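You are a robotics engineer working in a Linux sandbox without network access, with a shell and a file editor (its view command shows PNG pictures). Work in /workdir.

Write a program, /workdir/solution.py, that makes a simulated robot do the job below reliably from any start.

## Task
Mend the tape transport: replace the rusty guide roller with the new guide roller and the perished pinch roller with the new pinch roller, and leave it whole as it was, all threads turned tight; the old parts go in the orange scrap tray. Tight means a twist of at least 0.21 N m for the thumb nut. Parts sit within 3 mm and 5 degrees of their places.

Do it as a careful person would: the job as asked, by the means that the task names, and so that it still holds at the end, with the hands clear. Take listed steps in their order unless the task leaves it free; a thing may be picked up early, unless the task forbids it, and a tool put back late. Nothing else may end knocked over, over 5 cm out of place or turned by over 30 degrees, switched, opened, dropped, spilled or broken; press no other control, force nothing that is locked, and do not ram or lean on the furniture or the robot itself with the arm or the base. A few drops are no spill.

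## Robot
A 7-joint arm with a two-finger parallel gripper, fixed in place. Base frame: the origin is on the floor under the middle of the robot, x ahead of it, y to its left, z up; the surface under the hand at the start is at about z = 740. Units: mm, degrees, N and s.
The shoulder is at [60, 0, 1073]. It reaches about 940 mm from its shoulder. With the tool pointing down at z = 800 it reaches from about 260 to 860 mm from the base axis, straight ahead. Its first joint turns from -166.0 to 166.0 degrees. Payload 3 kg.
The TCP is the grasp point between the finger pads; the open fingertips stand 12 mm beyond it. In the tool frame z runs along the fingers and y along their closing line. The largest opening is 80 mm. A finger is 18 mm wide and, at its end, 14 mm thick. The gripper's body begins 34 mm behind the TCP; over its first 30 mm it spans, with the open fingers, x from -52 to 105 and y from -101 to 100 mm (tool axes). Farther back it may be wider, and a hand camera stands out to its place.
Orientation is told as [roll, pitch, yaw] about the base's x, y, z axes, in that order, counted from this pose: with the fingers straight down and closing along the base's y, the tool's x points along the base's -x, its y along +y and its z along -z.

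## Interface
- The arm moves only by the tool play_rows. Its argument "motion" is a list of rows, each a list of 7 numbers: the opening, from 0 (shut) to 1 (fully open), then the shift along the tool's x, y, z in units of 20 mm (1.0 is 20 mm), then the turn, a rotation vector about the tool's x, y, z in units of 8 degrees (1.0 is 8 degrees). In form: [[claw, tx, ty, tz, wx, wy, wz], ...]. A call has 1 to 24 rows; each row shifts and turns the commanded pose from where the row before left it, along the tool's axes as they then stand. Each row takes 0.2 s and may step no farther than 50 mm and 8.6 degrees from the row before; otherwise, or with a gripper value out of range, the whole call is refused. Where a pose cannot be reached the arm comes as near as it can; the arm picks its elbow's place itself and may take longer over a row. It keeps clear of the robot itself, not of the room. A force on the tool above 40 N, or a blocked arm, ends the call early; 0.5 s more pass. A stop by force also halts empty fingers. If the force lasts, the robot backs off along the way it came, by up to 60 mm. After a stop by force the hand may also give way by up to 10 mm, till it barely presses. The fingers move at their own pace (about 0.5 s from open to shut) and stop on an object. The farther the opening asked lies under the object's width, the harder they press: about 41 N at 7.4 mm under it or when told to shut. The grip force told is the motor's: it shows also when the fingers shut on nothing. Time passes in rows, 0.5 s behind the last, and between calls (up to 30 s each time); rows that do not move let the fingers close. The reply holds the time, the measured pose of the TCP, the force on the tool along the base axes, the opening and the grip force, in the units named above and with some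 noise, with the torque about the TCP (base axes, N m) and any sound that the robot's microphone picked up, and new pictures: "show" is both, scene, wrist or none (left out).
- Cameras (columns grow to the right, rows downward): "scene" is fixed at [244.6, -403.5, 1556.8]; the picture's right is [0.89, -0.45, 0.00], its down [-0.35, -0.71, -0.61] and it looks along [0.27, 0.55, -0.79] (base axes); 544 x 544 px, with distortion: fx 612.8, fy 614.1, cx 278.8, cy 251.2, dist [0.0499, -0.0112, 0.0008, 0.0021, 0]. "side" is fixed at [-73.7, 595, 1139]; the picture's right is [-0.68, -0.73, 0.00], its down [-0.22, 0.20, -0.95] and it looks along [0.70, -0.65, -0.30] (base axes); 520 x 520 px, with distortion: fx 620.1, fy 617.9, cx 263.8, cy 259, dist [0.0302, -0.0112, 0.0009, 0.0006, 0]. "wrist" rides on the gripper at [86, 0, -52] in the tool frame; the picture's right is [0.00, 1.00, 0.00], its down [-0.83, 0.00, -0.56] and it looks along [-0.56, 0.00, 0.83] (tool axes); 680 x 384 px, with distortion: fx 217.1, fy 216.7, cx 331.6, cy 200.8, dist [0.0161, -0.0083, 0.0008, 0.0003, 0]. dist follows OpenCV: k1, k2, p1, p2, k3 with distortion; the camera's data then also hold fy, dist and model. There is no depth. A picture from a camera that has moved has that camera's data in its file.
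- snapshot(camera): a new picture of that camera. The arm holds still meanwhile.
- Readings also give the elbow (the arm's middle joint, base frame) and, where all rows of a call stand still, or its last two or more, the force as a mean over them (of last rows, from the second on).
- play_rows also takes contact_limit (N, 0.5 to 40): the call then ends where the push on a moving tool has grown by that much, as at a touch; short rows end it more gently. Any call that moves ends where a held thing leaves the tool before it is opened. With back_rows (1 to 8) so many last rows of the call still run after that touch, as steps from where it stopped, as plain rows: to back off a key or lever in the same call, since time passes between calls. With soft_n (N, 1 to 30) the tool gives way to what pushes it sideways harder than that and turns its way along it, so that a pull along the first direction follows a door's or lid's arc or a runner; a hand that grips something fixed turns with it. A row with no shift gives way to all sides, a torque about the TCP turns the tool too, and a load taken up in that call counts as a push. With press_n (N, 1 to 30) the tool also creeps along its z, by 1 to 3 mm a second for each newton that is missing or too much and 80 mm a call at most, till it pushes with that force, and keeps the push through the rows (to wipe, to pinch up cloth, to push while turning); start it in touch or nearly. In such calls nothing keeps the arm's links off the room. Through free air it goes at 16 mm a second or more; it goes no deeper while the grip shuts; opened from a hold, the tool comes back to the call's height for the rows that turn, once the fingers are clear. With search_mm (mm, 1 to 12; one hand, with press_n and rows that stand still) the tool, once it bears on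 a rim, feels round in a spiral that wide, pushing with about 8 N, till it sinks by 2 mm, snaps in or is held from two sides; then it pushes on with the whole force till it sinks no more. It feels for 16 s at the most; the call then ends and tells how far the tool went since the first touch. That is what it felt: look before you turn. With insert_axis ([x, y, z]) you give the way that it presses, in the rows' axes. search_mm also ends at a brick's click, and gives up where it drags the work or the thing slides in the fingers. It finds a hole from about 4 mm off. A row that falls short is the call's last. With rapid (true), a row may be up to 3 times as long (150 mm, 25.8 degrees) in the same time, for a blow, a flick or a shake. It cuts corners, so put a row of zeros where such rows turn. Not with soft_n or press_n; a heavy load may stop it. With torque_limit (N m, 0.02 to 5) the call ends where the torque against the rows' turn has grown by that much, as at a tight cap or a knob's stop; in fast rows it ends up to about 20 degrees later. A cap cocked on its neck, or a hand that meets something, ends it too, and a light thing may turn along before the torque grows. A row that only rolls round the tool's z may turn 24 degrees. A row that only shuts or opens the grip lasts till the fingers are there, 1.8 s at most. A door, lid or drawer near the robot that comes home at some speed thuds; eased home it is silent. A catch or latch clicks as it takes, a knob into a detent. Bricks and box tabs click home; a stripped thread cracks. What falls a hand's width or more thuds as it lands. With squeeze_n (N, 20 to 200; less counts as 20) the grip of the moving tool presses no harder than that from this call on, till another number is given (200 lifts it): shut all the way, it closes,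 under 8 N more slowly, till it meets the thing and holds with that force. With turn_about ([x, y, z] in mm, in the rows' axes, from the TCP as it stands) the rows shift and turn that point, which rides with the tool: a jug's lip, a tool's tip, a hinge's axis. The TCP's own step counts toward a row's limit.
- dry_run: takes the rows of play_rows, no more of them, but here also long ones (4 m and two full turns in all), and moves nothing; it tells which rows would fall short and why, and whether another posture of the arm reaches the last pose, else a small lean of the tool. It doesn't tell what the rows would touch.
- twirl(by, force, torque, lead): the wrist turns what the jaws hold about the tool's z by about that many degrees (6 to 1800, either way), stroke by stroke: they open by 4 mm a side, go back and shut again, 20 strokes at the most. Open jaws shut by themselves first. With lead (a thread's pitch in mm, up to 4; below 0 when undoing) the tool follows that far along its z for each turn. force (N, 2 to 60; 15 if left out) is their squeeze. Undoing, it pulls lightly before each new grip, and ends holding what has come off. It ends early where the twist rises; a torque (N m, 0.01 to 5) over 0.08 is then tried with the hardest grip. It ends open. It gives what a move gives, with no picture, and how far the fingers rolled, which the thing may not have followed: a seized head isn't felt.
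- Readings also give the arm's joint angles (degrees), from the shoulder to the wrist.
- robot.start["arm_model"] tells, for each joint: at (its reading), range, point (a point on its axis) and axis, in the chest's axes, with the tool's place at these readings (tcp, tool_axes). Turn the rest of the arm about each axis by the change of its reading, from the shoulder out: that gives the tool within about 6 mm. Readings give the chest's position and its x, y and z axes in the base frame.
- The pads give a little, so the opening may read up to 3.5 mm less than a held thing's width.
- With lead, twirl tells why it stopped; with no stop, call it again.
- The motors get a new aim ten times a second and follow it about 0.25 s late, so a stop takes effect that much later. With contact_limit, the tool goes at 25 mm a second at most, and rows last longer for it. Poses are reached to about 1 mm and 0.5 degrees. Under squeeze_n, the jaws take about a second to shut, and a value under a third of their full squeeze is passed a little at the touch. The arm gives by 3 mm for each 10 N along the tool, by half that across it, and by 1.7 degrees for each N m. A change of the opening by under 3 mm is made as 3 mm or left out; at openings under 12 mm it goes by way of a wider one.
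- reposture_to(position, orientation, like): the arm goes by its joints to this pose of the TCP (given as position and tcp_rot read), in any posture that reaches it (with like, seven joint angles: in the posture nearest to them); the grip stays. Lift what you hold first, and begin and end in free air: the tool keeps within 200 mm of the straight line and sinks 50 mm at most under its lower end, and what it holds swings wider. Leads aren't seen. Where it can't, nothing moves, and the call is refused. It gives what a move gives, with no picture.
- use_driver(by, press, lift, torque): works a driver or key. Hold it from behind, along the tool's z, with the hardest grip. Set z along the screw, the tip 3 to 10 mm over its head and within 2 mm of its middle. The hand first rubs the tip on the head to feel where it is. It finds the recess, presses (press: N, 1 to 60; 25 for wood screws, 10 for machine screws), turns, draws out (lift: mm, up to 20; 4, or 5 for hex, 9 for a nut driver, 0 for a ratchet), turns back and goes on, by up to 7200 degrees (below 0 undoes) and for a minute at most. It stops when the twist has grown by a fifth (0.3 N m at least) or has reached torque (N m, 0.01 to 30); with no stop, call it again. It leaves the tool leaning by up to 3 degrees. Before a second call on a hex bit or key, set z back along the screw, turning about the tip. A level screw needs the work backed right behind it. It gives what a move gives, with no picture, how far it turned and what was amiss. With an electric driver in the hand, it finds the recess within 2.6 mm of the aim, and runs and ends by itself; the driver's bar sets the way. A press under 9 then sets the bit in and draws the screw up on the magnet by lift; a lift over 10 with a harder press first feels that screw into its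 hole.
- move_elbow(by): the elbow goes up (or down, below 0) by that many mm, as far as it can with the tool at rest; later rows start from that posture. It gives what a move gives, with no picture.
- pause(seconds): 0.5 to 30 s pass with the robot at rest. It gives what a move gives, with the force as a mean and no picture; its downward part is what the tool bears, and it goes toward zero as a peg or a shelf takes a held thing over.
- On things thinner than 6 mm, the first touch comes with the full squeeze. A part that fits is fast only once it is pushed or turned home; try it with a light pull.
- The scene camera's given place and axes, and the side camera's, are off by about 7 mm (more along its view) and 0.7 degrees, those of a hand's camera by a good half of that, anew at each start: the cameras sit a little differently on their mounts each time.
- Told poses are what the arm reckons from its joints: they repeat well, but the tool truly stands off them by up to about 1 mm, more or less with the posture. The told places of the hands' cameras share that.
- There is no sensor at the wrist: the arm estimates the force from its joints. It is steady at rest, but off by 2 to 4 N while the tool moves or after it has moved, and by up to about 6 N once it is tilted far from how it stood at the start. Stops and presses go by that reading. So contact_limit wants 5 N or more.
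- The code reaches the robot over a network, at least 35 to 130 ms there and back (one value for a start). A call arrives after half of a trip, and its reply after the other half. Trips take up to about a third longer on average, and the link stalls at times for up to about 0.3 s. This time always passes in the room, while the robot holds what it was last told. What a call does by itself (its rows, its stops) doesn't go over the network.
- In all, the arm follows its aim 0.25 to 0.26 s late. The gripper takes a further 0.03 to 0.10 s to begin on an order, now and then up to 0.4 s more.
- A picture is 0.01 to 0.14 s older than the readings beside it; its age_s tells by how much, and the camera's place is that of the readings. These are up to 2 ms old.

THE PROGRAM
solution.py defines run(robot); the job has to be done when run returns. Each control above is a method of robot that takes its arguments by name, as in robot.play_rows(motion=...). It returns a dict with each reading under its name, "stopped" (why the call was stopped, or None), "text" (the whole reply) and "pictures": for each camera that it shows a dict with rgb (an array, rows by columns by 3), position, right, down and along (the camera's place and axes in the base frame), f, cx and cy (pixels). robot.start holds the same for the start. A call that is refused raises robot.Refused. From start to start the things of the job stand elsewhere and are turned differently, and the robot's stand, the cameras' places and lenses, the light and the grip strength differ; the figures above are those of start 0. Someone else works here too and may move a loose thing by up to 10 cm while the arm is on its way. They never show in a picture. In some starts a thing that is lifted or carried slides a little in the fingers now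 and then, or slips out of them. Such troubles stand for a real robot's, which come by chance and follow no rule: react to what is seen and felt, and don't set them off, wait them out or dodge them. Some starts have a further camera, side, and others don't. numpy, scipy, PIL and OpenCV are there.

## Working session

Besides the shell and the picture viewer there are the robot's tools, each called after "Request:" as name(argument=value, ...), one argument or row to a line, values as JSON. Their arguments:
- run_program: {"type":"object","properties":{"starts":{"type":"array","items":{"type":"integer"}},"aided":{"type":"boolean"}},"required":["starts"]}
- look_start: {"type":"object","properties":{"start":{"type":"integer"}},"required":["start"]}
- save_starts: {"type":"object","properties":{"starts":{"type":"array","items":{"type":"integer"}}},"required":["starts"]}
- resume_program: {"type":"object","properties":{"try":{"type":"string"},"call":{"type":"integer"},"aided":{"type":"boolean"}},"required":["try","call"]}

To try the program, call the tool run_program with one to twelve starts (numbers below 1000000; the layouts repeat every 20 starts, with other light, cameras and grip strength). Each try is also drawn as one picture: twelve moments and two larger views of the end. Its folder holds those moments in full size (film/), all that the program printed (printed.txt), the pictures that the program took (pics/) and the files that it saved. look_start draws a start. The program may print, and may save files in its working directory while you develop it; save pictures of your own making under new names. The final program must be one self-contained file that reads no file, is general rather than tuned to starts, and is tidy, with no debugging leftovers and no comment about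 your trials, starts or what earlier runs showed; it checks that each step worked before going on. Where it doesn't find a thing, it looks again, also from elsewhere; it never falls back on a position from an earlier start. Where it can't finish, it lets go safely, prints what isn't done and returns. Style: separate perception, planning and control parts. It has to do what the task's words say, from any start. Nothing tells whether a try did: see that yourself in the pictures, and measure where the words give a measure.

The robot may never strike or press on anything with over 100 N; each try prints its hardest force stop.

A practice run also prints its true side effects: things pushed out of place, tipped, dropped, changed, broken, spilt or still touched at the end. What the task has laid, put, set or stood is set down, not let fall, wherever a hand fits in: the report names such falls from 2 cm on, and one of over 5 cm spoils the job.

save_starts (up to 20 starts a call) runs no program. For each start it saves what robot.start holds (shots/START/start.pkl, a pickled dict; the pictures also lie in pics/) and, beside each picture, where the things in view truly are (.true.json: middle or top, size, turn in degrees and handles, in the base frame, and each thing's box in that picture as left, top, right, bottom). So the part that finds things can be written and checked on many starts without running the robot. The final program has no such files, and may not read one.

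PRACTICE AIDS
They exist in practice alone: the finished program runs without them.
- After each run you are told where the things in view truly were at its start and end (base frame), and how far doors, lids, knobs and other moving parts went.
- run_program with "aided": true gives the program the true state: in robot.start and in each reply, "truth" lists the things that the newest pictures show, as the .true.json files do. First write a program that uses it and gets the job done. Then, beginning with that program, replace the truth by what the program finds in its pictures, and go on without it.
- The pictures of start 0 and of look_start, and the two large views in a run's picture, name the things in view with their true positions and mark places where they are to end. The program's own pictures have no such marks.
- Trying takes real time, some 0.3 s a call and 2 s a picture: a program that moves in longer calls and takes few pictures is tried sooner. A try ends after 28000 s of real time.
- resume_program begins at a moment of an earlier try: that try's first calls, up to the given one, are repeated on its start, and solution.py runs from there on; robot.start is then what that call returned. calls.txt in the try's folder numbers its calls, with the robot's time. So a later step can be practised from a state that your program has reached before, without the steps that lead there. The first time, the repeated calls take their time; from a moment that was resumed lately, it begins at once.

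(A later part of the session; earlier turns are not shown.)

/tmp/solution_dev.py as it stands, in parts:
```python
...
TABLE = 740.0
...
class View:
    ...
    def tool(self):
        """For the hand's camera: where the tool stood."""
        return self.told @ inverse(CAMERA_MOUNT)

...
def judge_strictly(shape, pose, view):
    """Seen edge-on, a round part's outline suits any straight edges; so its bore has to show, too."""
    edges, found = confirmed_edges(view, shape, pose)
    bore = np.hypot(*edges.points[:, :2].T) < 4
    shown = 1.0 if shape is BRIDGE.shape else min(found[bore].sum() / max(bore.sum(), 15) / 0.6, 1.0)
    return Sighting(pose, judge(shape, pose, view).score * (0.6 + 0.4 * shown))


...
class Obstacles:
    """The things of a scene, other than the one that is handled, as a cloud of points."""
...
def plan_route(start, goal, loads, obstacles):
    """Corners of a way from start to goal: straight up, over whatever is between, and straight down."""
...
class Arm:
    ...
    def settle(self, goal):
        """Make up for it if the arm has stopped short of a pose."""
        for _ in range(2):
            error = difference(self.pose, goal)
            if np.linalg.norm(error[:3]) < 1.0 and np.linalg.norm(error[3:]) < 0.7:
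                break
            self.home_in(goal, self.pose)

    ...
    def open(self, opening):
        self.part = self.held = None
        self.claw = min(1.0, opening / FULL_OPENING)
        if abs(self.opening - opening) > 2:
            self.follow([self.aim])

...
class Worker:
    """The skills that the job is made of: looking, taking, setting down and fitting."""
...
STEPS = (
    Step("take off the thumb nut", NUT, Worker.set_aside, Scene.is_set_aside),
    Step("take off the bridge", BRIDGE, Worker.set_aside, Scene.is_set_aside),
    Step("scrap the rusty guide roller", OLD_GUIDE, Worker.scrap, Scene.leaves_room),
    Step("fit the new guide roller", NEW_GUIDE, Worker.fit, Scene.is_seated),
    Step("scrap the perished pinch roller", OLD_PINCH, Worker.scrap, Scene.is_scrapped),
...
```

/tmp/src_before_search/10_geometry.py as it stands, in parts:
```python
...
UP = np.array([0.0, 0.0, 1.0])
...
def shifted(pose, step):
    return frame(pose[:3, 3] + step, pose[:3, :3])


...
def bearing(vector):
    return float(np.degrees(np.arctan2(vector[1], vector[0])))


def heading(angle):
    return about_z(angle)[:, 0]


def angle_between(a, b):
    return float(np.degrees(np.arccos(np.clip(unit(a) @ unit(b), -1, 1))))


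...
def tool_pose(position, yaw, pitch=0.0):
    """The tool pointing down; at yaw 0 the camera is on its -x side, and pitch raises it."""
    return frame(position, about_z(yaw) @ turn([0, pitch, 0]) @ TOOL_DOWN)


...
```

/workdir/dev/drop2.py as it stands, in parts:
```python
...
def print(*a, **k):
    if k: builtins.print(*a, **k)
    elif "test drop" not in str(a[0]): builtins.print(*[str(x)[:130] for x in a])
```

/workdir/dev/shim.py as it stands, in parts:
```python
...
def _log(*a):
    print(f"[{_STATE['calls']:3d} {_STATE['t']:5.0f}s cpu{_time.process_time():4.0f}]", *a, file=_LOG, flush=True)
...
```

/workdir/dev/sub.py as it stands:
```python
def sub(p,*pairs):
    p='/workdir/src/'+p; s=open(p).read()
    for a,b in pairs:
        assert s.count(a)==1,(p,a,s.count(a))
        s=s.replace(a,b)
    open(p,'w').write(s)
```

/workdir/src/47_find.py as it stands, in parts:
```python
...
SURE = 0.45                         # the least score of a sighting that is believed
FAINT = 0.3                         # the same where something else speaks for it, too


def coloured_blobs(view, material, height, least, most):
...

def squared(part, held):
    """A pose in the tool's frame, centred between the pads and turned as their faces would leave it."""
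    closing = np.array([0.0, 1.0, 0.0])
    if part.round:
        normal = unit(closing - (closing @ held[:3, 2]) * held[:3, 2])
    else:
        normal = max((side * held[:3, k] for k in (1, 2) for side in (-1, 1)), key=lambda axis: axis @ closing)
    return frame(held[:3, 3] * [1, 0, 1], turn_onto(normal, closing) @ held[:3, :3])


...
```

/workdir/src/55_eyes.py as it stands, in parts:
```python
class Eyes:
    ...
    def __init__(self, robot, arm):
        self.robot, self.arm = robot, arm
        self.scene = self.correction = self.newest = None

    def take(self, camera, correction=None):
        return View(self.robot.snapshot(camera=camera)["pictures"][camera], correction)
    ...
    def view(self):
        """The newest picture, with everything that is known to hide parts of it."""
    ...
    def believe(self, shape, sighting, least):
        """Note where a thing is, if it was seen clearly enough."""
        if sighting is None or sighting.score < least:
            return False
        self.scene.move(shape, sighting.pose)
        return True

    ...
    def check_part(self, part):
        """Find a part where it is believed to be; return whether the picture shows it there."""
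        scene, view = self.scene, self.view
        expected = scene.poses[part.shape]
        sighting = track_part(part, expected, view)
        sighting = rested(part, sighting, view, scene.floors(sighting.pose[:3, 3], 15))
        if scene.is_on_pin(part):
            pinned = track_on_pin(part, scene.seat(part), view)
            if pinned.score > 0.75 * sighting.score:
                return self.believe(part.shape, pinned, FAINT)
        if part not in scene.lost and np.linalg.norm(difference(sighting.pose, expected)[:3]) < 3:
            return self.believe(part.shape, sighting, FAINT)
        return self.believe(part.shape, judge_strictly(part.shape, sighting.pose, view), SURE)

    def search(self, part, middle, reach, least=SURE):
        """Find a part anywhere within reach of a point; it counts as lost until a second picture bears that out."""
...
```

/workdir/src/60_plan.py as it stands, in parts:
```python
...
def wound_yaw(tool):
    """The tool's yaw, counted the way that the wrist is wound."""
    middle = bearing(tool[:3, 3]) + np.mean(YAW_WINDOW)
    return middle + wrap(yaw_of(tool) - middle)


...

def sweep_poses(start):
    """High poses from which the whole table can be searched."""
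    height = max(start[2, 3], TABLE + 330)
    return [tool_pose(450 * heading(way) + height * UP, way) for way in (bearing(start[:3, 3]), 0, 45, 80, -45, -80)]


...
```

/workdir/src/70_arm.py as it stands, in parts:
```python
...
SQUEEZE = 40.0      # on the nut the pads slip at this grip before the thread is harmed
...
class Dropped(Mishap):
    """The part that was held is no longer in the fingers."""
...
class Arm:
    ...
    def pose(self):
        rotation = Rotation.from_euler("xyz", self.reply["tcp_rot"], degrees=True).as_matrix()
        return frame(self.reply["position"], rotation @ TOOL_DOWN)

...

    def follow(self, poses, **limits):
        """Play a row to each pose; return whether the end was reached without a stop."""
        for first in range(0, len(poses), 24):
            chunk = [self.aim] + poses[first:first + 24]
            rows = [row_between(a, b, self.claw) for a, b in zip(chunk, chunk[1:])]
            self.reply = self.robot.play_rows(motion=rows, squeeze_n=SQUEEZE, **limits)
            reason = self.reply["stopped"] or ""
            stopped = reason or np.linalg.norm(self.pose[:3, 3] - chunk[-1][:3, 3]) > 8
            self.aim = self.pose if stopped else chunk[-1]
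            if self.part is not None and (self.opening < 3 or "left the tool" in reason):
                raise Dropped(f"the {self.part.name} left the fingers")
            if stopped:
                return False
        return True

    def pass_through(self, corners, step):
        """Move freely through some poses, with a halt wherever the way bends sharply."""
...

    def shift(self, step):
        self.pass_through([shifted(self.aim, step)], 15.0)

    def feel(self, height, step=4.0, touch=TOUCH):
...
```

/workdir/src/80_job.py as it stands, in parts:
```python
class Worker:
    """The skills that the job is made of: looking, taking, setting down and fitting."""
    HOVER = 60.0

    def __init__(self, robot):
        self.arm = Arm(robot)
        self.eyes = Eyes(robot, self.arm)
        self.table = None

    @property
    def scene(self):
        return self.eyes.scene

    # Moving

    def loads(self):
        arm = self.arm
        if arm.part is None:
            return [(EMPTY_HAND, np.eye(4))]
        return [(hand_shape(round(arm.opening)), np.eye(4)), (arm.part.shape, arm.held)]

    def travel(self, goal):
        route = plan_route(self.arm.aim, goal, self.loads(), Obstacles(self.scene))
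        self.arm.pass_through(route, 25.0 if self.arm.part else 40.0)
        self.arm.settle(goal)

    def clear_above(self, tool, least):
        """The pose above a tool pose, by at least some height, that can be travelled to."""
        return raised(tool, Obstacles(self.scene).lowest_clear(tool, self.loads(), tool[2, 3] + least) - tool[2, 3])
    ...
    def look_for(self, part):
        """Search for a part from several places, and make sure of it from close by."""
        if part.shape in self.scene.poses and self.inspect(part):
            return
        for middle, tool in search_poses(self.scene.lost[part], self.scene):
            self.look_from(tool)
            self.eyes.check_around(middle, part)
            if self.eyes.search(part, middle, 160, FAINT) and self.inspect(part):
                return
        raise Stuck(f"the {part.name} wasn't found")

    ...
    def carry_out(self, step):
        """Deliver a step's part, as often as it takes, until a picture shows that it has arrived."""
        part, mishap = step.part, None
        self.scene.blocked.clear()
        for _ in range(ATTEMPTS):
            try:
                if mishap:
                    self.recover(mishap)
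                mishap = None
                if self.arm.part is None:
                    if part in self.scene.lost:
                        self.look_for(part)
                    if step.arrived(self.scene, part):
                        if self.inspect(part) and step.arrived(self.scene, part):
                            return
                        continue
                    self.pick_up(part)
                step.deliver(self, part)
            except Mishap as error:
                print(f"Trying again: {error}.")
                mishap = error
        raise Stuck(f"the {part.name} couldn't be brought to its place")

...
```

View /tmp/a.png

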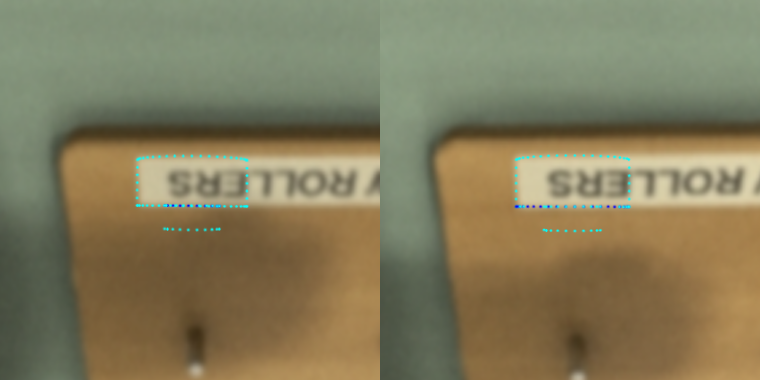

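```bash
cd /workdir; sed -n 1,40p src/10_geometry.py; cat > /tmp/x.py <<'E'
from sub import sub
sub('47_find.py',
('''FAINT = 0.3                         # the same where something else speaks for it, too
''','''FAINT = 0.3                         # the same where something else speaks for it, too
HINT = 0.25                         # the least score that is worth a closer look
'''),
('''def squared(part, held):''','''def bear_out(pose, eye, other_pose, other_eye):
    """Whether two sightings of a part, made from clearly different sides, agree."""
    axes = angle_between(pose[:3, 2], other_pose[:3, 2])
    return (angle_between(eye - pose[:3, 3], other_eye - pose[:3, 3]) > 30
            and np.linalg.norm(pose[:3, 3] - other_pose[:3, 3]) < 3.5 and min(axes, 180 - axes) < 8)


def squared(part, held):'''))
sub('55_eyes.py',
('''        self.scene = self.correction = self.newest = None
''','''        self.scene = self.correction = self.newest = None
        self.glimpses = {}      # for each part: its last sighting that wasn't proof by itself, and the eye's place
'''),
('''        return self.believe(part.shape, judge_strictly(part.shape, sighting.pose, view), SURE)
''','''        if sighting.score >= SURE:
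            earlier, self.glimpses[part] = self.glimpses.get(part), (sighting.pose, view.eye)
            if earlier and bear_out(sighting.pose, view.eye, *earlier):
                return self.believe(part.shape, sighting, SURE)
        return self.believe(part.shape, judge_strictly(part.shape, sighting.pose, view), SURE)
'''))
sub('70_arm.py',
('''    def follow(self, poses, **limits):''','''    @property
    def contorted(self):
        """Whether the shoulder has wound so far round that the arm may run into a joint's end."""
        return abs(self.reply["joint angles"][2]) > 95

    def note(self, reply):
        self.reply = reply
        if self.part is not None and (self.opening < 3 or "left the tool" in (reply["stopped"] or "")):
            self.aim = self.pose
            raise Dropped(f"the {self.part.name} left the fingers")

    def follow(self, poses, **limits):'''),
('''            self.reply = self.robot.play_rows(motion=rows, squeeze_n=SQUEEZE, **limits)
            reason = self.reply["stopped"] or ""
            stopped = reason or np.linalg.norm(self.pose[:3, 3] - chunk[-1][:3, 3]) > 8
            self.aim = self.pose if stopped else chunk[-1]
            if self.part is not None and (self.opening < 3 or "left the tool" in reason):
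                raise Dropped(f"the {self.part.name} left the fingers")
''','''            self.note(self.robot.play_rows(motion=rows, squeeze_n=SQUEEZE, **limits))
            stopped = self.reply["stopped"] or np.linalg.norm(self.pose[:3, 3] - chunk[-1][:3, 3]) > 8
            self.aim = self.pose if stopped else chunk[-1]
'''),
('''    def shift(self, step):
        self.pass_through([shifted(self.aim, step)], 15.0)
''','''    def unwind(self):
        """In free air, go back to the posture that has the elbow on top."""
        way = bearing(self.aim[:3, 3])
        like = [float(angle) for angle in (way, 0, 0, 130, 0, 50, way - wound_yaw(self.aim))]
        with suppress(self.robot.Refused):
            self.note(self.robot.reposture_to(position=self.reply["position"], orientation=self.reply["tcp_rot"],
                                              like=like))
            self.aim = self.pose
'''))
sub('60_plan.py',
('''def sweep_poses(start):''','''def high_pose(tool):
    """A pose near the robot, on the tool's bearing, that has free air all round."""
    way = bearing(tool[:3, 3])
    return tool_pose(450 * heading(way) + (TABLE + 380) * UP, way)


def sweep_poses(start):'''))
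sub('80_job.py',
('''self.eyes.search(part, middle, 160, FAINT)''','''self.eyes.search(part, middle, 160, HINT)'''),
('''                mishap = None
                if self.arm.part is None:''','''                mishap = None
                if self.arm.contorted:
                    self.travel(high_pose(self.arm.aim))
                    self.arm.unwind()
                if self.arm.part is None:'''))
E
grep -n "\.shift(" src/*.py dev/*.py; cd dev; PYTHONPATH=.:$PYTHONPATH python /tmp/x.py; cat drop2.py; cat build.sh
```

```text
"""Mend the tape transport: swap both rollers, refit the bridge and tighten the thumb nut.

Lengths are in mm, angles in degrees, forces in N. Poses are 4 x 4 matrices.
The file has five parts: geometry, models of the things, perception, planning and control;
the job itself comes last.
"""
from collections import namedtuple
from contextlib import suppress
from copy import copy
from dataclasses import dataclass, replace
from functools import cached_property, lru_cache, partial

import cv2
import numpy as np
from scipy.optimize import least_squares
from scipy.spatial.transform import Rotation

# ======================================================================================
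# Geometry
# ======================================================================================

UP = np.array([0.0, 0.0, 1.0])
TOOL_DOWN = np.diag([-1.0, 1.0, -1.0])


def frame(position=(0, 0, 0), rotation=None):
    pose = np.eye(4)
    pose[:3, 3] = position
    if rotation is not None:
        pose[:3, :3] = rotation
    return pose


def turn(vector):
    """The rotation matrix of a rotation vector in degrees."""
    return cv2.Rodrigues(np.radians(np.asarray(vector, float)))[0]


def turn_vector(rotation):
    return Rotation.from_matrix(rotation).as_rotvec(degrees=True)
dev/offset.py:7:        self.arm.shift(np.array([1.3, 1.3, 0.0]))

import random as _random
_D = {"rng": None, "plan": None}
def _slip(worker):
    arm = worker.arm
    _D["plan"] = None
    if arm.part.round and _D["rng"].random() < 0.6:
        base = arm.aim
        goal = tool_pose(base[:3, 3], yaw_of(base), _D["rng"].uniform(55, 68))
        goal = worker.clear_above(goal, 0.0)
        up = raised(base, goal[2, 3] - base[2, 3] + 30)
        if arm.reaches(goal):
            arm.pass_through([up, raised(goal, 30), goal], 15.0)
            rows = lambda claw: arm.robot.play_rows(motion=[[claw, 0, 0, 0, 0, 0, 0]], squeeze_n=SQUEEZE)
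            part, held = arm.part, arm.held
            arm.open(arm.opening + 8); arm.pass_through([raised(goal, 30), up], 15.0)
            arm.hold(part, held); arm.reply = rows(0.0); arm.claw = 0
            _log("== DROP tilted", arm.part.name)
            raise Dropped(f"test drop of {arm.part.name}")
    rows = lambda claw: arm.robot.play_rows(motion=[[claw, 0, 0, 0, 0, 0, 0]], squeeze_n=SQUEEZE)
    rows(min(1, (arm.opening + 6) / 80)); arm.reply = rows(0.0)
    _log("== DROP", arm.part.name)
    raise Dropped(f"test drop of {arm.part.name}")
_carry_out, _withdraw, _travel = Worker.carry_out, Worker.withdraw, Worker.travel
def _co(self, step):
    if _D["rng"] is None: _D["rng"] = _random.Random(int(abs(self.scene.plate[:3, 3].sum()) * 1000))
    r = _D["rng"]
    _D["plan"] = r.choice(["early", "early", "late", "late", None])
    return _carry_out(self, step)
def _wd(self):
    if self.arm.part and _D["plan"] == "lift":
        self.arm.feel(_D["rng"].uniform(18, 28), step=5.0); _slip(self)
    return _withdraw(self)
def _tr(self, goal):
    if self.arm.part and _D["plan"] in ("early", "late"):
        route = plan_route(self.arm.aim, goal, self.loads(), Obstacles(self.scene))
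        share = _D["rng"].uniform(0.05, 0.45) if _D["plan"] == "early" else _D["rng"].uniform(0.55, 1.05)
        self.arm.pass_through(route[:max(1, int(share * len(route)))], 25.0); _slip(self)
    return _travel(self, goal)
Worker.carry_out, Worker.withdraw, Worker.travel = _co, _wd, _tr
import builtins
def print(*a, **k):
    if k: builtins.print(*a, **k)
    elif "test drop" not in str(a[0]): builtins.print(*[str(x)[:130] for x in a])
#!/bin/bash
cd /workdir; cat src/*.py > solution.py
for f in "$@"; do cat dev/$f.py >> solution.py; done
python -m pyflakes solution.py 2>/dev/null | grep -v redefinition; python -m py_compile solution.py && wc -l solution.py
```

```bash
cd /workdir; cat > dev/windtest.py <<'E'

_carry_out2 = Worker.carry_out
def _co2(self, step):
    if step in (STEPS[1], STEPS[5]):
        self.travel(high_pose(self.arm.aim)); a = self.arm; way = bearing(a.aim[:3, 3])
        like = [way - 150, -10, 150, 130, 0, 50, 0] if way > -10 else [way + 150, -10, -150, 130, 0, 50, 0]
        a.reply = a.robot.reposture_to(position=a.reply["position"], orientation=a.reply["tcp_rot"], like=[float(x) for x in like]); a.aim = a.pose
        _log("== WOUND")
    return _carry_out2(self, step)
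Worker.carry_out = _co2
E
dev/build.sh shim windtest
```

```text
2197 solution.py
```

Request:
run_program(
  starts=[23,26],
  aided=true,
)

```text
start 23: the program ran to its end; ended at 644 s after 351 calls; force stops 0; side effects: none; picture: runs/033_start23/film.png
truly, at the start (base frame, mm): guide roller middle [485.0, 214.0, 761.0], turned -90.0 degrees; pinch roller middle [469.0, 108.0, 759.0], turned -150.0 degrees; roller bridge middle [451.0, -50.0, 803.0], turned -90.0 degrees; thumb nut middle [451.0, -50.0, 814.0], turned -90.0 degrees; rusty guide roller middle [451.0, -4.0, 786.0], turned -90.0 degrees; perished pinch roller middle [451.0, -96.0, 786.0], turned -90.0 degrees; orange scrap tray top [471.0, -276.0, 744.0], turned -98.0 degrees; tape transport plate middle [485.0, -50.0, 777.0], turned -90.0 degrees; scrap tray middle [471.0, -276.0, 755.0], turned -98.0 degrees; roller board middle [475.0, 180.0, 750.0], turned -90.0 degrees; tape transport leaflet middle [765.0, -50.0, 873.0], turned -90.0 degrees
truly, at the end (base frame, mm): guide roller middle [449.0, -3.0, 786.0], turned -90.0 degrees; pinch roller middle [449.0, -95.0, 786.0], turned 46.0 degrees; roller bridge middle [450.0, -49.0, 803.0], turned -90.0 degrees; thumb nut middle [449.0, -49.0, 814.0], turned 0.0 degrees; rusty guide roller middle [475.0, -246.0, 756.0], turned -101.0 degrees; perished pinch roller middle [468.0, -293.0, 756.0], turned -110.0 degrees; orange scrap tray top [471.0, -276.0, 744.0], turned -98.0 degrees; scrap tray middle [471.0, -276.0, 755.0], turned -98.0 degrees; tape transport plate middle [483.0, -49.0, 777.0], turned -90.0 degrees; red patch lead middle [629.0, -485.0, 743.0]; blue patch lead middle [629.0, -555.0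, 743.0]; red patch plug middle [744.0, -465.0, 747.0], turned -90.0 degrees; tape transport leaflet middle [765.0, -50.0, 873.0], turned -90.0 degrees; red patch plug middle [744.0, -505.0, 747.0], turned -90.0 degrees; blue patch plug middle [744.0, -535.0, 747.0], turned -90.0 degrees; blue patch plug middle [744.0, -575.0, 747.0], turned -90.0 degrees
The tape transport is mended.
calls 351 time 643.7 cpu 119

start 26: the program ran to its end; ended at 578 s after 331 calls; force stops 0; side effects: none; picture: runs/033_start26/film.png
truly, at the start (base frame, mm): guide roller middle [152.0, 662.0, 761.0], turned 39.0 degrees; pinch roller middle [220.0, 608.0, 761.0], turned 64.0 degrees; roller bridge middle [354.0, 496.0, 803.0], turned -45.0 degrees; thumb nut middle [354.0, 496.0, 814.0], turned -45.0 degrees; rusty guide roller middle [322.0, 528.0, 786.0], turned -45.0 degrees; perished pinch roller middle [387.0, 463.0, 786.0], turned -45.0 degrees; orange scrap tray top [575.0, 310.0, 744.0], turned -64.0 degrees; tape transport plate middle [378.0, 520.0, 777.0], turned -45.0 degrees; roller board middle [225.0, 651.0, 750.0], turned -46.0 degrees
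truly, at the end (base frame, mm): guide roller middle [321.0, 527.0, 786.0], turned 39.0 degrees; pinch roller middle [387.0, 462.0, 786.0], turned 22.0 degrees; roller bridge middle [354.0, 494.0, 803.0], turned -44.0 degrees; thumb nut middle [354.0, 494.0, 814.0], turned 154.0 degrees; rusty guide roller middle [559.0, 342.0, 756.0], turned -75.0 degrees; perished pinch roller middle [589.0, 283.0, 756.0], turned -94.0 degrees; orange scrap tray top [575.0, 310.0, 744.0], turned -64.0 degrees; scrap tray middle [575.0, 310.0, 755.0], turned -64.0 degrees; red patch lead middle [787.0, 314.0, 743.0]; blue patch lead middle [837.0, 265.0, 743.0]; red patch plug middle [855.0, 410.0, 747.0], turned -45.0 degrees; red patch plug middle [883.0, 381.0, 747.0], turned -45.0 degrees; tape transport plate middle [378.0, 519.0, 777.0], turned -45.0 degrees; blue patch plug middle [904.0, 360.0, 747.0], turned -45.0 degrees; blue patch plug middle [933.0, 332.0, 747.0], turned -45.0 degrees
The tape transport is mended.
calls 331 time 578.1 cpu 77
```

```bash
cd /workdir; for r in 23 26; do grep -h -B2 -A4 "WOUND" runs/033_start$r/log.txt | cut -c1-190 | grep -v "see\|look"; done
```

```text
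[ 86   203s cpu  84]     play 18 [ 445.8  -64.2 1120.2] [-0.2  0.  -8.4] F [-0.1 -0.8  0.5] Tz 0.02 w 80.0 J [-48 -36  32 140  19  72 -18]  
[ 87   209s cpu  84]     repo 0 posi orie like [ 445.6  -64.4 1120.2] [-0.4  0.2 -8.4] F [ 0.7 -0.1 -0.2] Tz -0.05 w 80.0 J [-132   46  134  139  -32   79   28]  
[ 87   209s cpu  84] == WOUND
[ 87   209s cpu  84] == carry_out take off the bridge
[ 88   210s cpu  84]     play 3 [ 445.6  -64.3 1120.3] [-0.1 -0.2 -8.4] F [-0.1  0.  -0.5] Tz 0.0 w 80.0 J [-132   46  134  139  -32   79   28]  
[ 89   216s cpu  84]     repo 0 posi orie like [ 446.1  -64.3 1120.3] [-0.2 -0.2 -8.4] F [-0.7 -0.4 -0.4] Tz -0.02 w 80.0 J [-10 -30   1 141   0  69  -1]  
[ 89   216s cpu  84] == pick_up roller bridge
--
[180   361s cpu 104]     play 1 [ 380.8 -239.5 1119.8] [  0.2  -0.1 -32.4] F [-0.9 -0.3  0.4] Tz 0.0 w 80.0 J [-38 -28   1 140   0  68  -5]  
[181   366s cpu 104]     repo 0 posi orie like [ 380.9 -239.8 1120.2] [  0.3   0.  -32.4] F [-1.4 -0.9  0.5] Tz 0.18 w 80.0 J [ 105   34 -147  139   19   72  -21]  
[181   366s cpu 104] == WOUND
[181   366s cpu 104] == carry_out fit the new pinch roller
[182   367s cpu 104]     play 3 [ 381.  -239.7 1120.1] [  0.3  -0.1 -32.4] F [-0.8 -1.3 -0.3] Tz 0.15 w 80.0 J [ 103   34 -146  139   20   72  -22]  
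[183   373s cpu 104]     repo 0 posi orie like [ 381.6 -239.8 1120.1] [  0.3   0.2 -32.6] F [ 0.  -0.2 -0.3] Tz -0.05 w 80.0 J [-39 -28   2 139   1  69  -5]  
[ 90   196s cpu  48]     play 1 [ 291.9  342.4 1120.2] [ 0.1  0.2 49.3] F [ 0.1  0.5 -0.1] Tz -0.04 w 80.0 J [  2 -38  45 136  27  75 -17]  
[ 91   200s cpu  48]     repo 0 posi orie like [ 292.   342.8 1119.9] [ 0.2  0.4 49.3] F [ 0.2 -0.4 -1.1] Tz -0.1 w 80.0 J [-86  31 147 136 -17  71  21]  
[ 91   200s cpu  48] == WOUND
[ 91   200s cpu  48] == carry_out take off the bridge
[ 92   202s cpu  48]     play 3 [ 291.5  342.  1119.9] [-0.2 -0.2 49.3] F [ 1.2 -0.6 -0.3] Tz -0.07 w 80.0 J [-85  32 146 137 -18  71  22]  
[ 93   208s cpu  48]     repo 0 posi orie like [ 291.6  342.2 1119.6] [-0.2  0.  49.4] F [ 0.9 -0.6 -1. ] Tz -0.01 w 80.0 J [ 53 -26   3 138   1  68   6]  
[ 93   208s cpu  48] == pick_up roller bridge
--
[191   358s cpu  66]     play 21 [ 405.8  194.5 1119.5] [ 0.1 -0.1 25.5] F [ 1.4  0.2 -0.9] Tz -0.07 w 79.6 J [ 34 -29  -4 140  -2  68   6]  
[192   364s cpu  66]     repo 0 posi orie like [ 405.1  194.3 1119.1] [ 0.1 -0.2 25.4] F [-0.9 -0.2 -1.2] Tz -0.03 w 79.6 J [-111   35  146  140  -20   72   21]  
[192   364s cpu  66] == WOUND
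[192   364s cpu  66] == carry_out fit the new pinch roller
[193   365s cpu  66]     play 3 [ 406.3  195.3 1120.4] [ 0.1 -0.2 25.4] F [-0.2 -0.4 -1.1] Tz 0.02 w 79.6 J [-110   35  146  139  -20   72   22]  
[194   372s cpu  66]     repo 0 posi orie like [ 406.1  195.6 1120. ] [ 0.1 -0.1 25.6] F [ 0.6 -0.3 -1.6] Tz 0.04 w 79.6 J [ 28 -29   1 140   1  68   3]  
```

```bash
cd /workdir; cat > /tmp/x.py <<'E'
from sub import sub
sub('80_job.py',
('''                if self.arm.contorted:
                    self.travel(high_pose(self.arm.aim))
                    self.arm.unwind()
''',''),
('''    def travel(self, goal):
        route = plan_route(self.arm.aim, goal, self.loads(), Obstacles(self.scene))
        self.arm.pass_through(route, 25.0 if self.arm.part else 40.0)
        self.arm.settle(goal)
''','''    def take_route(self, goal):
        route = plan_route(self.arm.aim, goal, self.loads(), Obstacles(self.scene))
        self.arm.pass_through(route, 25.0 if self.arm.part else 40.0)

    def travel(self, goal):
        if self.arm.contorted:
            self.take_route(high_pose(self.arm.aim))
            self.arm.unwind()
        self.take_route(goal)
        self.arm.settle(goal)
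'''))
E
cd dev; PYTHONPATH=.:$PYTHONPATH python /tmp/x.py; cd ..; python - <<'E'
import pickle,glob
for k in range(20):
    s=pickle.load(open(f'shots/{k}/start.pkl','rb')); print(k,[round(x) for x in s['joint angles']],[round(x) for x in s['position']],[round(x) for x in s['tcp_rot']],list(s['pictures']))
E
dev/build.sh shim drop2
```

```text
0 [40, -7, 0, 131, 0, 56, 40] [437, 321, 1042] [0, 0, 0] ['scene', 'wrist', 'side']
1 [42, -19, 2, 138, 1, 60, 44] [374, 309, 1075] [0, 0, 0] ['scene', 'wrist', 'side']
2 [10, -22, -47, 143, -20, 54, -23] [402, -272, 1016] [0, 0, 0] ['scene', 'wrist', 'side']
3 [9, -23, -47, 142, -20, 56, -24] [396, -279, 1027] [0, 0, 0] ['scene', 'wrist', 'side']
4 [76, -2, 1, 124, 0, 57, 77] [179, 515, 1046] [0, 0, 0] ['scene', 'wrist', 'side']
5 [-1, -16, -14, 131, -4, 65, -13] [504, -133, 1103] [0, 0, 0] ['scene', 'wrist', 'side']
6 [43, -16, 0, 142, 0, 54, 43] [381, 301, 1035] [0, 0, 0] ['scene', 'wrist', 'side']
7 [77, -26, 0, 148, 0, 59, 77] [145, 383, 1057] [0, 0, 0] ['scene', 'wrist', 'side']
8 [58, -3, 0, 124, 0, 60, 59] [333, 450, 1062] [0, 0, 0] ['scene', 'wrist', 'side']
9 [57, -3, 0, 124, 0, 58, 58] [342, 443, 1053] [0, 0, 0] ['scene', 'wrist', 'side']
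10 [-6, -18, -2, 144, -1, 54, -7] [482, -56, 1034] [0, 0, 0] ['scene', 'wrist', 'side']
11 [28, -18, 2, 142, 1, 56, 29] [438, 209, 1047] [0, 0, 0] ['scene', 'wrist', 'side']
12 [73, -18, 11, 139, 4, 58, 81] [106, 441, 1061] [0, 0, 0] ['scene', 'wrist', 'side']
13 [30, -17, 1, 143, 0, 54, 31] [429, 226, 1030] [0, 0, 0] ['scene', 'wrist', 'side']
14 [14, -21, -45, 145, -19, 52, -18] [427, -230, 1005] [0, 0, 0] ['scene', 'wrist', 'side']
15 [49, -2, 1, 128, 0, 54, 50] [393, 399, 1024] [0, 0, 0] ['scene', 'wrist', 'side']
16 [79, -30, 1, 147, 0, 63, 80] [127, 376, 1081] [0, 0, 0] ['scene', 'wrist', 'side']
17 [33, -17, 2, 142, 1, 55, 34] [416, 249, 1040] [0, 0, 0] ['scene', 'wrist', 'side']
18 [65, -10, 21, 130, 4, 59, 84] [87, 490, 1063] [0, 0, 0] ['scene', 'wrist', 'side']
19 [31, -13, 1, 132, 0, 62, 31] [464, 248, 1083] [0, 0, 0] ['scene', 'wrist', 'side']
2234 solution.py
```

Request:
run_program(
  starts=[23,27],
  aided=true,
)

```text
start 23: the program ran to its end; ended at 3151 s after 17929 calls; force stops 5, the hardest at 40 N; side effects: none; picture: runs/034_start23/film.png
truly, at the start (base frame, mm): guide roller middle [485.0, 214.0, 761.0], turned -90.0 degrees; pinch roller middle [469.0, 108.0, 759.0], turned -150.0 degrees; roller bridge middle [451.0, -50.0, 803.0], turned -90.0 degrees; thumb nut middle [451.0, -50.0, 814.0], turned -90.0 degrees; rusty guide roller middle [451.0, -4.0, 786.0], turned -90.0 degrees; perished pinch roller middle [451.0, -96.0, 786.0], turned -90.0 degrees; orange scrap tray top [471.0, -276.0, 744.0], turned -98.0 degrees; tape transport plate middle [485.0, -50.0, 777.0], turned -90.0 degrees; scrap tray middle [471.0, -276.0, 755.0], turned -98.0 degrees; roller board middle [475.0, 180.0, 750.0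], turned -90.0 degrees; tape transport leaflet middle [765.0, -50.0, 873.0], turned -90.0 degrees
truly, at the end (base frame, mm): guide roller middle [485.0, 214.0, 761.0], turned -90.0 degrees; pinch roller middle [469.0, 108.0, 759.0], turned -150.0 degrees; roller bridge middle [334.0, 71.0, 744.0], turned -75.0 degrees; thumb nut middle [334.0, -95.0, 747.0], turned -90.0 degrees; rusty guide roller middle [415.0, -18.0, 786.0], turned -79.0 degrees; perished pinch roller middle [439.0, -106.0, 786.0], turned -79.0 degrees; orange scrap tray top [471.0, -276.0, 744.0], turned -98.0 degrees; roller board middle [475.0, 180.0, 750.0], turned -90.0 degrees; tape transport plate middle [460.0, -53.0, 777.0], turned -75.0 degrees; scrap tray middle [471.0, -276.0, 755.0], turned -98.0 degrees
Trying again: the nut didn't turn.
Trying again: the nut didn't turn.
Trying again: the thumb nut didn't come free.
Trying again: the nut didn't turn.
Trying again: the nut didn't turn.
Trying again: the nut didn't turn.
Trying again: the thumb nut didn't come free.
Trying again: there is no room for the roller bridge.
Trying again: there is no room for the roller bridge.
Trying again: there is no room for the roller bridge.
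Trying again: there is no room for the roller bridge.
Trying again: there is no room for the roller bridge.
Trying again: there is no room for the roller bridge.
Trying again: there is no room for the roller bridge.
Trying again: there is no room for the roller bridge.
Trying again: there is no room for the roller bridge.
Stopped: the roller bridge couldn't be brought to its place. Not done: take off the bridge; scrap the rusty guide roller; fit the 
calls 17929 time 3150.6 cpu 237

start 27: the program ran to its end; ended at 424 s after 110 calls; force stops 0; side effects: none; picture: runs/034_start27/film.png
truly, at the start (base frame, mm): guide roller middle [177.0, 551.0, 758.0], turned 90.0 degrees; pinch roller middle [227.0, 497.0, 757.0], turned 38.0 degrees; roller bridge middle [389.0, 390.0, 803.0], turned -45.0 degrees; thumb nut middle [389.0, 390.0, 814.0], turned -45.0 degrees; rusty guide roller middle [357.0, 422.0, 786.0], turned -45.0 degrees; perished pinch roller middle [422.0, 357.0, 786.0], turned -45.0 degrees; orange scrap tray top [620.0, 211.0, 744.0], turned -49.0 degrees; scrap tray middle [620.0, 211.0, 755.0], turned -49.0 degrees; tape transport plate middle [413.0, 414.0, 777.0], turned -45.0 degrees; tape transport leaflet middle [611.0, 612.0, 873.0], turned -45.0 degrees; red patch lead middle [823.0, 208.0, 743.0]
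truly, at the end (base frame, mm): guide roller middle [177.0, 551.0, 758.0], turned 90.0 degrees; pinch roller middle [227.0, 497.0, 757.0], turned 38.0 degrees; roller bridge middle [389.0, 390.0, 803.0], turned -45.0 degrees; thumb nut middle [388.0, 357.0, 769.0], turned 73.0 degrees; rusty guide roller middle [357.0, 422.0, 786.0], turned -45.0 degrees; perished pinch roller middle [422.0, 357.0, 786.0], turned -45.0 degrees; orange scrap tray top [620.0, 211.0, 744.0], turned -49.0 degrees; tape transport plate middle [413.0, 414.0, 777.0], turned -45.0 degrees; roller board middle [247.0, 563.0, 750.0], turned -46.0 degrees; scrap tray middle [620.0, 211.0, 755.0], turned -49.0 degrees; tape transport leaflet middle [611.0, 612.0, 873.0], turned -45.0 degrees
Trying again: the hand doesn't fit round the thumb nut.
Trying again: the hand doesn't fit round the thumb nut.
Trying again: the hand doesn't fit round the thumb nut.
Trying again: the hand doesn't fit round the thumb nut.
Trying again: the hand doesn't fit round the thumb nut.
Trying again: the hand doesn't fit round the thumb nut.
Trying again: the hand doesn't fit round the thumb nut.
Trying again: the hand doesn't fit round the thumb nut.
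Trying again: the hand doesn't fit round the thumb nut.
Stopped: the thumb nut couldn't be brought to its place. Not done: take off the thumb nut; take off the bridge; scrap the rusty gu
calls 110 time 423.6 cpu 266
```

```bash
cd /workdir; grep -v " dry " runs/034_start23/log.txt | sed -n '78,175p' | cut -c1-215 | sed 's/    / /; s/  */ /g'
```

```text
[ 64 163s cpu 83] play 1 [450.3 -49.7 828.9] [ 0. 0. 154.2] F [-0.3 -1. 0.5] Tz 0.07 w 38.1 J [ -52 8 41 157 -17 18 -149] 
[ 65 166s cpu 83] play 11 torq [450.3 -50.5 829.7] [ 0.2 0. -86.4] F [ 0.1 -0.6 -0.1] Tz 0.0 w 38.1 J [-16 6 8 157 -2 17 81] 
[ 66 167s cpu 83] play 1 [449.7 -49.2 828.3] [ 0.2 0. -85.9] F [0.4 0.3 0.2] Tz 0.06 w 38.1 J [-16 6 8 157 -2 17 80] 
[ 67 168s cpu 83] play 1 [451.8 -49.8 828.8] [ -0.3 0.2 -86.2] F [ 0. -0.8 0.7] Tz 0.07 w 38.1 J [-16 6 8 157 -2 18 80] 
[ 68 169s cpu 83] play 1 [450.5 -50. 828.7] [ -0.3 0.2 -86.2] F [-2.8 -0.3 0.4] Tz 0.08 w 27.1 J [-16 6 8 157 -2 18 80] 
[ 69 172s cpu 83] play 11 [450.6 -49.7 829.6] [ 0.1 -0.3 154. ] F [-2.4 -0.7 0.5] Tz 0.19 w 27.1 J [ -55 8 44 156 -19 19 -148] 
[ 70 172s cpu 83] play 1 [451.4 -49.1 829.5] [ 0.1 -0.3 154. ] F [-0.1 0.3 0.8] Tz 0.14 w 38.1 J [ -55 9 44 156 -19 19 -148] 
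[ 71 175s cpu 83] play 11 torq [450.9 -49.9 829.9] [ -0.4 0.2 -86.8] F [-0.7 -1.2 0.2] Tz 0.0 w 38.1 J [-18 6 10 157 -3 18 81] 
[ 72 176s cpu 83] play 1 [450.8 -49.5 828.2] [ -0.1 -0.2 -85.8] F [ 0.5 -0.8 0.4] Tz 0.03 w 38.1 J [-18 6 10 157 -4 17 82] 
[ 73 177s cpu 83] play 1 [450.5 -49.5 828.2] [ -0.2 -0.2 -85.8] F [-0.7 -1.1 0.4] Tz 0.04 w 27.0 J [-18 6 10 157 -4 17 82] 
[ 74 180s cpu 83] play 11 [450.8 -49.6 829.2] [ 0.2 -0.1 154.2] F [-0.2 -0.7 0.2] Tz -0.01 w 27.0 J [ -56 9 44 156 -20 19 -147] 
[ 75 181s cpu 83] play 3 cont [450.9 -49.9 833.5] [ 0.2 -0.1 154. ] F [-0.6 -2.2 -0.9] Tz 0.03 w 27.0 J [ -57 8 46 157 -18 19 -148] 
[ 76 182s cpu 83] play 3 cont [450.5 -49.2 846.3] [ 0.2 0. 153.9] F [-0.5 0.2 0.1] Tz 0.02 w 27.0 J [ -59 4 50 157 -9 21 -154] 
[ 77 182s cpu 83] look 9
[ 77 182s cpu 83] held thumb nut 0.86 [-1.4 -0. 8.3] skew 0.3 moved [-1.2 -0. 0. -0.3 -0.4 0. ] err [-1.5 0.4 -0.2] true tilt 0 yaw 28.0
[ 77 182s cpu 83] == set_down thumb nut
[ 78 185s cpu 85] play 1 [450.8 -49.4 847.8] [ 0.2 -0.1 153.9] F [ 0.4 -0.6 -0.4] Tz 0.04 w 27.0 J [ -59 4 50 157 -8 21 -155] 
[ 79 186s cpu 85] play 1 [450.8 -49.4 847.8] [ 0.2 -0.1 154.4] F [ 0.6 -1.1 -0.3] Tz 0.05 w 33.0 J [ -59 4 50 157 -8 21 -156] 
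[ 80 187s cpu 85] play 1 [450.8 -49.4 847.8] [ 0.2 -0.1 153.9] F [ 0. -1.3 -0.4] Tz 0.07 w 0.0 J [ -59 4 50 157 -8 21 -155] 
[ 80 187s cpu 85] == DROP thumb nut
[ 80 187s cpu 85] == RECOVER test drop of thumb nut
[ 81 188s cpu 85] play 1 [450.8 -49.4 847.8] [ 0.2 -0.1 153.9] F [ 0. -1.3 -0.4] Tz 0.08 w 37.9 J [ -59 4 50 157 -8 21 -155] 
[ 81 188s cpu 85] == look_for thumb nut
[ 82 194s cpu 85] play 24 [450.8 -49.5 890.2] [ 0.2 -0.1 -5.6] F [-0.3 -1.1 0.9] Tz 0.04 w 37.9 J [-64 -11 60 157 19 30 -15] 
[ 83 195s cpu 85] play 1 [450.8 -49.4 890.2] [-0.1 0.3 -6.1] F [-0.2 -1. 0.7] Tz 0.01 w 37.9 J [-64 -11 61 157 18 30 -14] 
[ 84 195s cpu 85] look 10
[ 84 195s cpu 85] see plate 0.71 [483.2 -49.9 762.2] tilt 0 yaw -90.0 err [ -0.8 0.1 -14.8] true tilt 0 yaw -90.0 
[ 84 195s cpu 91] see thumb nut 0.64 [449.8 -49.7 819.9] tilt 3 yaw -0.6 err [-0.2 0.3 -0.1] true tilt 0 yaw 29.0 
[ 84 195s cpu 91] == inspect thumb nut
[ 85 203s cpu 91] play 1 [450.8 -49.5 890.2] [-0.1 0.3 -6.1] F [ 0. -1. 0.7] Tz 0.0 w 80.0 J [-64 -11 61 157 18 30 -14] 
[ 86 204s cpu 91] play 3 [450. -49.7 885. ] [-0.1 0.3 -6.1] F [-1. -0.3 0.8] Tz 0.08 w 80.0 J [-66 -9 62 157 17 29 -13] 
[ 87 204s cpu 91] look 11
[ 87 204s cpu 92] see plate 0.73 [483.2 -50.1 762.2] tilt 0 yaw -90.0 err [ -0.8 -0.1 -14.8] true tilt 0 yaw -90.0 
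[ 87 204s cpu 92] see thumb nut 0.65 [449.1 -50.1 820.8] tilt 0 yaw -90.0 err [-0.9 -0.1 0.8] true tilt 0 yaw 29.0 
[ 87 204s cpu 92] == pick_up thumb nut
[ 87 204s cpu 92] == aim_at thumb nut
[ 88 206s cpu 92] play 3 [449.7 -50.2 889.1] [ -0.1 0.3 -10.2] F [-0.4 -1.3 -0.2] Tz 0.06 w 80.0 J [-65 -11 61 157 19 30 -10] 
[ 89 206s cpu 92] look 12
[ 89 206s cpu 92] see plate 0.73 [483.4 -50. 762.1] tilt 0 yaw -90.0 err [ -0.6 0. -14.9] true tilt 0 yaw -90.0 
[ 89 206s cpu 92] see thumb nut 0.59 [449.3 -49.8 820.5] tilt 0 yaw -90.0 err [-0.7 0.2 0.5] true tilt 0 yaw 29.0 
[ 90 208s cpu 92] play 1 [449.7 -50.1 889.2] [ -0.1 0.3 -10.1] F [-0.5 -1.1 -0.4] Tz 0.05 w 37.9 J [-65 -11 61 157 19 30 -10] 
[ 91 210s cpu 92] play 4 [449.2 -50.1 855.1] [ -0.2 0.3 -10.1] F [ 0. -0.6 -0.5] Tz 0.11 w 37.9 J [-74 1 66 158 -4 22 6] 
[ 92 211s cpu 92] play 6 cont [449.3 -50.1 832.5] [ -0.1 0.3 -10.1] F [-0.8 -0.5 0.8] Tz 0.02 w 37.9 J [-67 10 54 156 -24 20 20] 
[ 93 212s cpu 92] play 3 cont [449.7 -50.8 829.2] [ -0.1 0.3 -10.1] F [-0.2 -0.1 1.1] Tz 0.04 w 37.9 J [-66 11 52 156 -26 20 21] 
[ 93 212s cpu 92] == unscrew
[ 94 214s cpu 92] play 4 torq [450.1 -50. 829.2] [ -0.2 -0.2 -86.7] F [-0.5 -0.5 1. ] Tz 0.06 w 37.9 J [-51 8 40 157 -17 18 92] 
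[ 95 215s cpu 92] play 1 [448.7 -49.8 827.2] [ -0.2 -0.2 -86.2] F [ 0.6 -1.2 -1.4] Tz 0.07 w 37.9 J [-50 8 39 157 -18 18 92] 
[ 96 216s cpu 92] play 1 [449.5 -50.1 827.6] [ 0.3 0. -86.2] F [ 1.3 -1.1 -0.2] Tz 0.04 w 27.0 J [-51 8 40 157 -17 17 91] 
[ 97 219s cpu 92] play 11 [449.1 -50.5 828. ] [ 0. 0.3 153.7] F [ 1.6 -1.2 -0.4] Tz -0.21 w 27.3 J [ -93 33 74 152 -64 36 -117] 
[ 98 220s cpu 92] play 1 [449.2 -50.4 828. ] [ 0. 0.3 153.8] F [ 0.3 -0.6 -0.2] Tz 0.04 w 38.2 J [ -93 33 74 152 -64 36 -117] 
[ 99 222s cpu 92] play 11 torq [449.2 -50.2 828.1] [ 0. 0. -86.2] F [ 0.2 -0.4 -0.6] Tz 0.05 w 38.2 J [-51 8 40 157 -17 18 91] 
[100 224s cpu 92] play 1 [447.8 -50.5 827.7] [ -0.2 0. -86.1] F [-3.5 -1.7 0.6] Tz -0.02 w 27.1 J [-51 8 40 157 -17 18 91] 
[101 226s cpu 92] play 11 [446.2 -51.2 829.1] [ 0.2 -0.1 123.9] F [-3.8 -0.8 0.1] Tz 0.09 w 27.1 J [-91 28 72 153 -58 32 -91] STOP stopped in row 11: the force on the tool passed its limit at 40 N (the 
[102 228s cpu 92] play 1 [446.2 -51.3 829.2] [ 0.2 -0.1 123.9] F [ 0.1 -0.9 0.2] Tz 0.14 w 38.2 J [-91 28 72 153 -58 32 -91] 
[102 228s cpu 92] == RECOVER the nut didn't turn
[103 230s cpu 92] play 6 cont [446.7 -50.6 856.7] [ 0.2 -0.2 123.9] F [ 1.5 -0.1 -0.9] Tz -0.07 w 38.2 J [-101 27 84 154 -53 35 -94] 
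[103 230s cpu 92] == pick_up thumb nut
[103 230s cpu 92] == aim_at thumb nut
[104 231s cpu 92] play 1 [446.8 -50.5 857.2] [ 0.1 -0.1 123.9] F [ 1.2 -0.7 0.4] Tz -0.01 w 80.0 J [-101 28 84 154 -53 35 -94] 
[105 233s cpu 92] play 4 [445.9 -51.1 890.1] [ -0.3 0. 120. ] F [ 0.1 -0.9 1.3] Tz -0.05 w 80.0 J [-113 30 97 155 -49 40 -93] 
[106 233s cpu 92] look 13
[106 233s cpu 93] see plate 0.84 [479.3 -49.9 761.5] tilt 0 yaw -87.9 err [ -0.7 1.1 -15.5] true tilt 0 yaw -88.0 
[106 233s cpu 93] see thumb nut 0.51 [445.7 -51.3 820.8] tilt 3 yaw 2.0 err [-0.3 0.7 0.8] true tilt 0 yaw 34.0 
[107 235s cpu 93] play 1 [446. -51.1 890. ] [ -0.3 0. 120. ] F [ 0.1 -0.9 1.2] Tz -0.04 w 37.6 J [-112 30 97 155 -49 40 -93] 
[108 240s cpu 93] play 24 [ 446.1 -51.2 1111.2] [ 0.2 -0.3 -1.3] F [ 0.1 -0.9 -0.1] Tz 0.06 w 37.6 J [-135 43 136 141 -29 75 19] 
[109 241s cpu 93] play 2 [ 446.1 -51.3 1119.8] [ 0.2 -0.2 -6.7] F [-0.4 0.1 0.8] Tz 0.08 w 37.6 J [-136 43 138 140 -28 76 24] 
[110 247s cpu 93] repo 0 posi orie like [ 446.3 -51. 1119.6] [ 0.1 -0.2 -6.8] F [-0.9 -0.8 0.6] Tz 0.03 w 37.6 J [ -9 -30 2 141 1 69 -2] 
[111 252s cpu 93] play 24 [445.4 -50.9 903.3] [ 0.2 -0.2 97.5] F [-0.5 -1.9 0.7] Tz 0.19 w 37.6 J [ 9 -9 -18 158 -5 31 -102] 
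[112 254s cpu 93] play 6 [445.8 -50.9 856.4] [ 0. 0. 120.1] F [-0.9 -1.4 0.4] Tz -0.05 w 37.6 J [ 12 0 -19 158 0 22 -128] 
[113 255s cpu 93] play 1 [446. -50.7 855.3] [ 0. 0. 120.] F [-0.4 -1.3 0.8] Tz -0.03 w 37.6 J [ 12 0 -19 158 0 22 -128] 
[114 256s cpu 93] play 6 cont [445.9 -50.7 833.5] [ 0. 0. 120.] F [-1. -0.6 1. ] Tz 0.12 w 37.6 J [ 12 5 -18 158 5 18 -131] 
[115 258s cpu 93] play 3 cont [445.5 -50.8 829.8] [ 0. 0. 120.] F [-0.2 -0.6 0.7] Tz 0.05 w 37.6 J [ 12 5 -18 158 6 17 -132] 
[115 258s cpu 93] == unscrew
[116 260s cpu 93] play 9 torq [446.3 -50.2 829.2] [ 0. -0.2 -87.1] F [-0.9 -1.2 0.2] Tz 0.05 w 37.6 J [ 40 8 -43 158 17 18 68] 
[117 261s cpu 93] play 1 [445.9 -51.6 827.5] [ -0.2 0.3 -86.1] F [ 0.7 -1. 0.7] Tz 0.07 w 37.6 J [ 38 8 -42 157 19 18 65] 
[118 262s cpu 93] play 1 [446.1 -51.6 827.6] [ -0.2 0.3 -86.1] F [ 1.1 -0.7 1.3] Tz 0.05 w 27.1 J [ 38 8 -42 157 19 18 65] 
[119 265s cpu 93] play 11 [444.3 -52. 827.9] [ -0.2 -0.4 153.9] F [-2.5 -2.2 -2. ] Tz -0.09 w 27.3 J [ 1 6 -8 158 4 17 -165] 
[120 266s cpu 93] play 1 [445.3 -51.6 829.1] [ 0. 0. 153.9] F [-0.4 -0.7 0.4] Tz -0.03 w 38.2 J [ 1 5 -8 158 3 17 -163] 
[121 269s cpu 93] play 11 torq [445. -51.2 828.1] [ 0.1 0.1 -86.5] F [-0.1 -0.9 -0.2] Tz -0.05 w 38.2 J [ 39 8 -42 158 18 17 66] 
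[122 270s cpu 93] play 1 [444.8 -51.7 828.2] [ 0.1 0.1 -86.5] F [-0.2 -1.1 -0.4] Tz -0.07 w 38.2 J [ 39 8 -42 158 18 17 66] 
[123 270s cpu 93] play 1 [444.5 -52. 828.3] [ 0. 0.1 -86.5] F [-2.3 -1.5 -0.1] Tz -0.1 w 27.1 J [ 39 8 -42 158 18 17 66] 
[124 273s cpu 93] play 11 [443.7 -53.6 828.7] [ 0.1 -0.2 153.4] F [-3.8 -5.3 0.1] Tz -0.25 w 27.3 J [ 2 5 -10 158 3 17 -163] 
[125 275s cpu 93] play 1 [443.7 -53.6 828.8] [ 0. -0.2 153.4] F [-0.3 0.2 0.1] Tz 0.07 w 38.2 J [ 2 5 -10 158 3 17 -164] 
[126 278s cpu 93] play 11 torq [444.6 -52.5 829.9] [ 0. 0.1 -86.7] F [-0.3 -1.1 0.6] Tz -0.03 w 38.2 J [ 31 6 -36 158 13 17 70] 
[127 278s cpu 93] play 1 [443.3 -53.5 827.6] [ -0.1 0.1 -86.4] F [-0.1 -1.4 0.2] Tz 0.08 w 38.2 J [ 31 7 -36 158 14 17 68] 
[128 279s cpu 93] play 1 [443.1 -53.5 827.6] [ -0.1 0.1 -86.9] F [-0.5 -1.2 0.2] Tz 0.07 w 27.1 J [ 31 7 -36 158 14 17 69] 
[129 282s cpu 93] play 11 [442.9 -54.4 828.7] [ 0. -0.1 153. ] F [-3.8 -1.8 1. ] Tz -0.19 w 27.3 J [ -2 5 -5 158 2 17 -162] 
[130 284s cpu 93] play 1 [443.6 -53.1 828.9] [ 0. -0.1 153.6] F [-1.1 -0.4 0.6] Tz 0.05 w 38.1 J [ -2 5 -5 158 2 17 -163] 
[131 286s cpu 93] play 11 torq [444. -53.5 829.2] [ -0.1 -0.1 -87.1] F [-1.1 -0.8 -0.3] Tz -0.08 w 38.1 J [ 29 6 -34 158 12 17 71] 
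[132 287s cpu 93] play 1 [442.3 -54.5 827.8] [ -0.2 -0.1 -86.6] F [-0.4 -0.8 0. ] Tz -0.02 w 38.1 J [ 29 7 -34 158 12 17 70] 
[133 288s cpu 93] play 1 [441.9 -54.7 827.8] [ 0.1 0.2 -86.7] F [-2.7 -1.9 1. ] Tz -0.01 w 27.1 J [ 28 6 -34 158 13 17 69] 
[134 290s cpu 93] play 11 [441.6 -54.2 827.9] [ -0.1 0.2 -44. ] F [-1.3 -1.5 0.1] Tz 0.04 w 26.8 J [ 22 6 -28 158 10 17 29] STOP stopped in row 4: the force on the tool passed its limit at 40 N (the 
[135 291s cpu 93] play 1 [441.6 -54.2 827.9] [ -0.2 0.2 -44. ] F [-0.6 -0.9 -0.2] Tz 0.04 w 37.8 J [ 22 6 -28 158 10 17 29] 
[135 291s cpu 93] == RECOVER the nut didn't turn
[136 292s cpu 93] play 6 cont [442.1 -54.3 855.9] [ -0.2 0.2 -44. ] F [ 0.1 -1.1 0.5] Tz 0.07 w 37.8 J [ 22 0 -31 159 -1 22 36] 
[136 292s cpu 93] == pick_up thumb nut
[136 292s cpu 93] == aim_at thumb nut
[137 294s cpu 93] play 1 [442.2 -54.3 855.9] [ -0.1 0.2 -44. ] F [ 0. -1. 0.4] Tz 0.06 w 80.0 J [ 22 0 -31 159 -1 22 36] 
```

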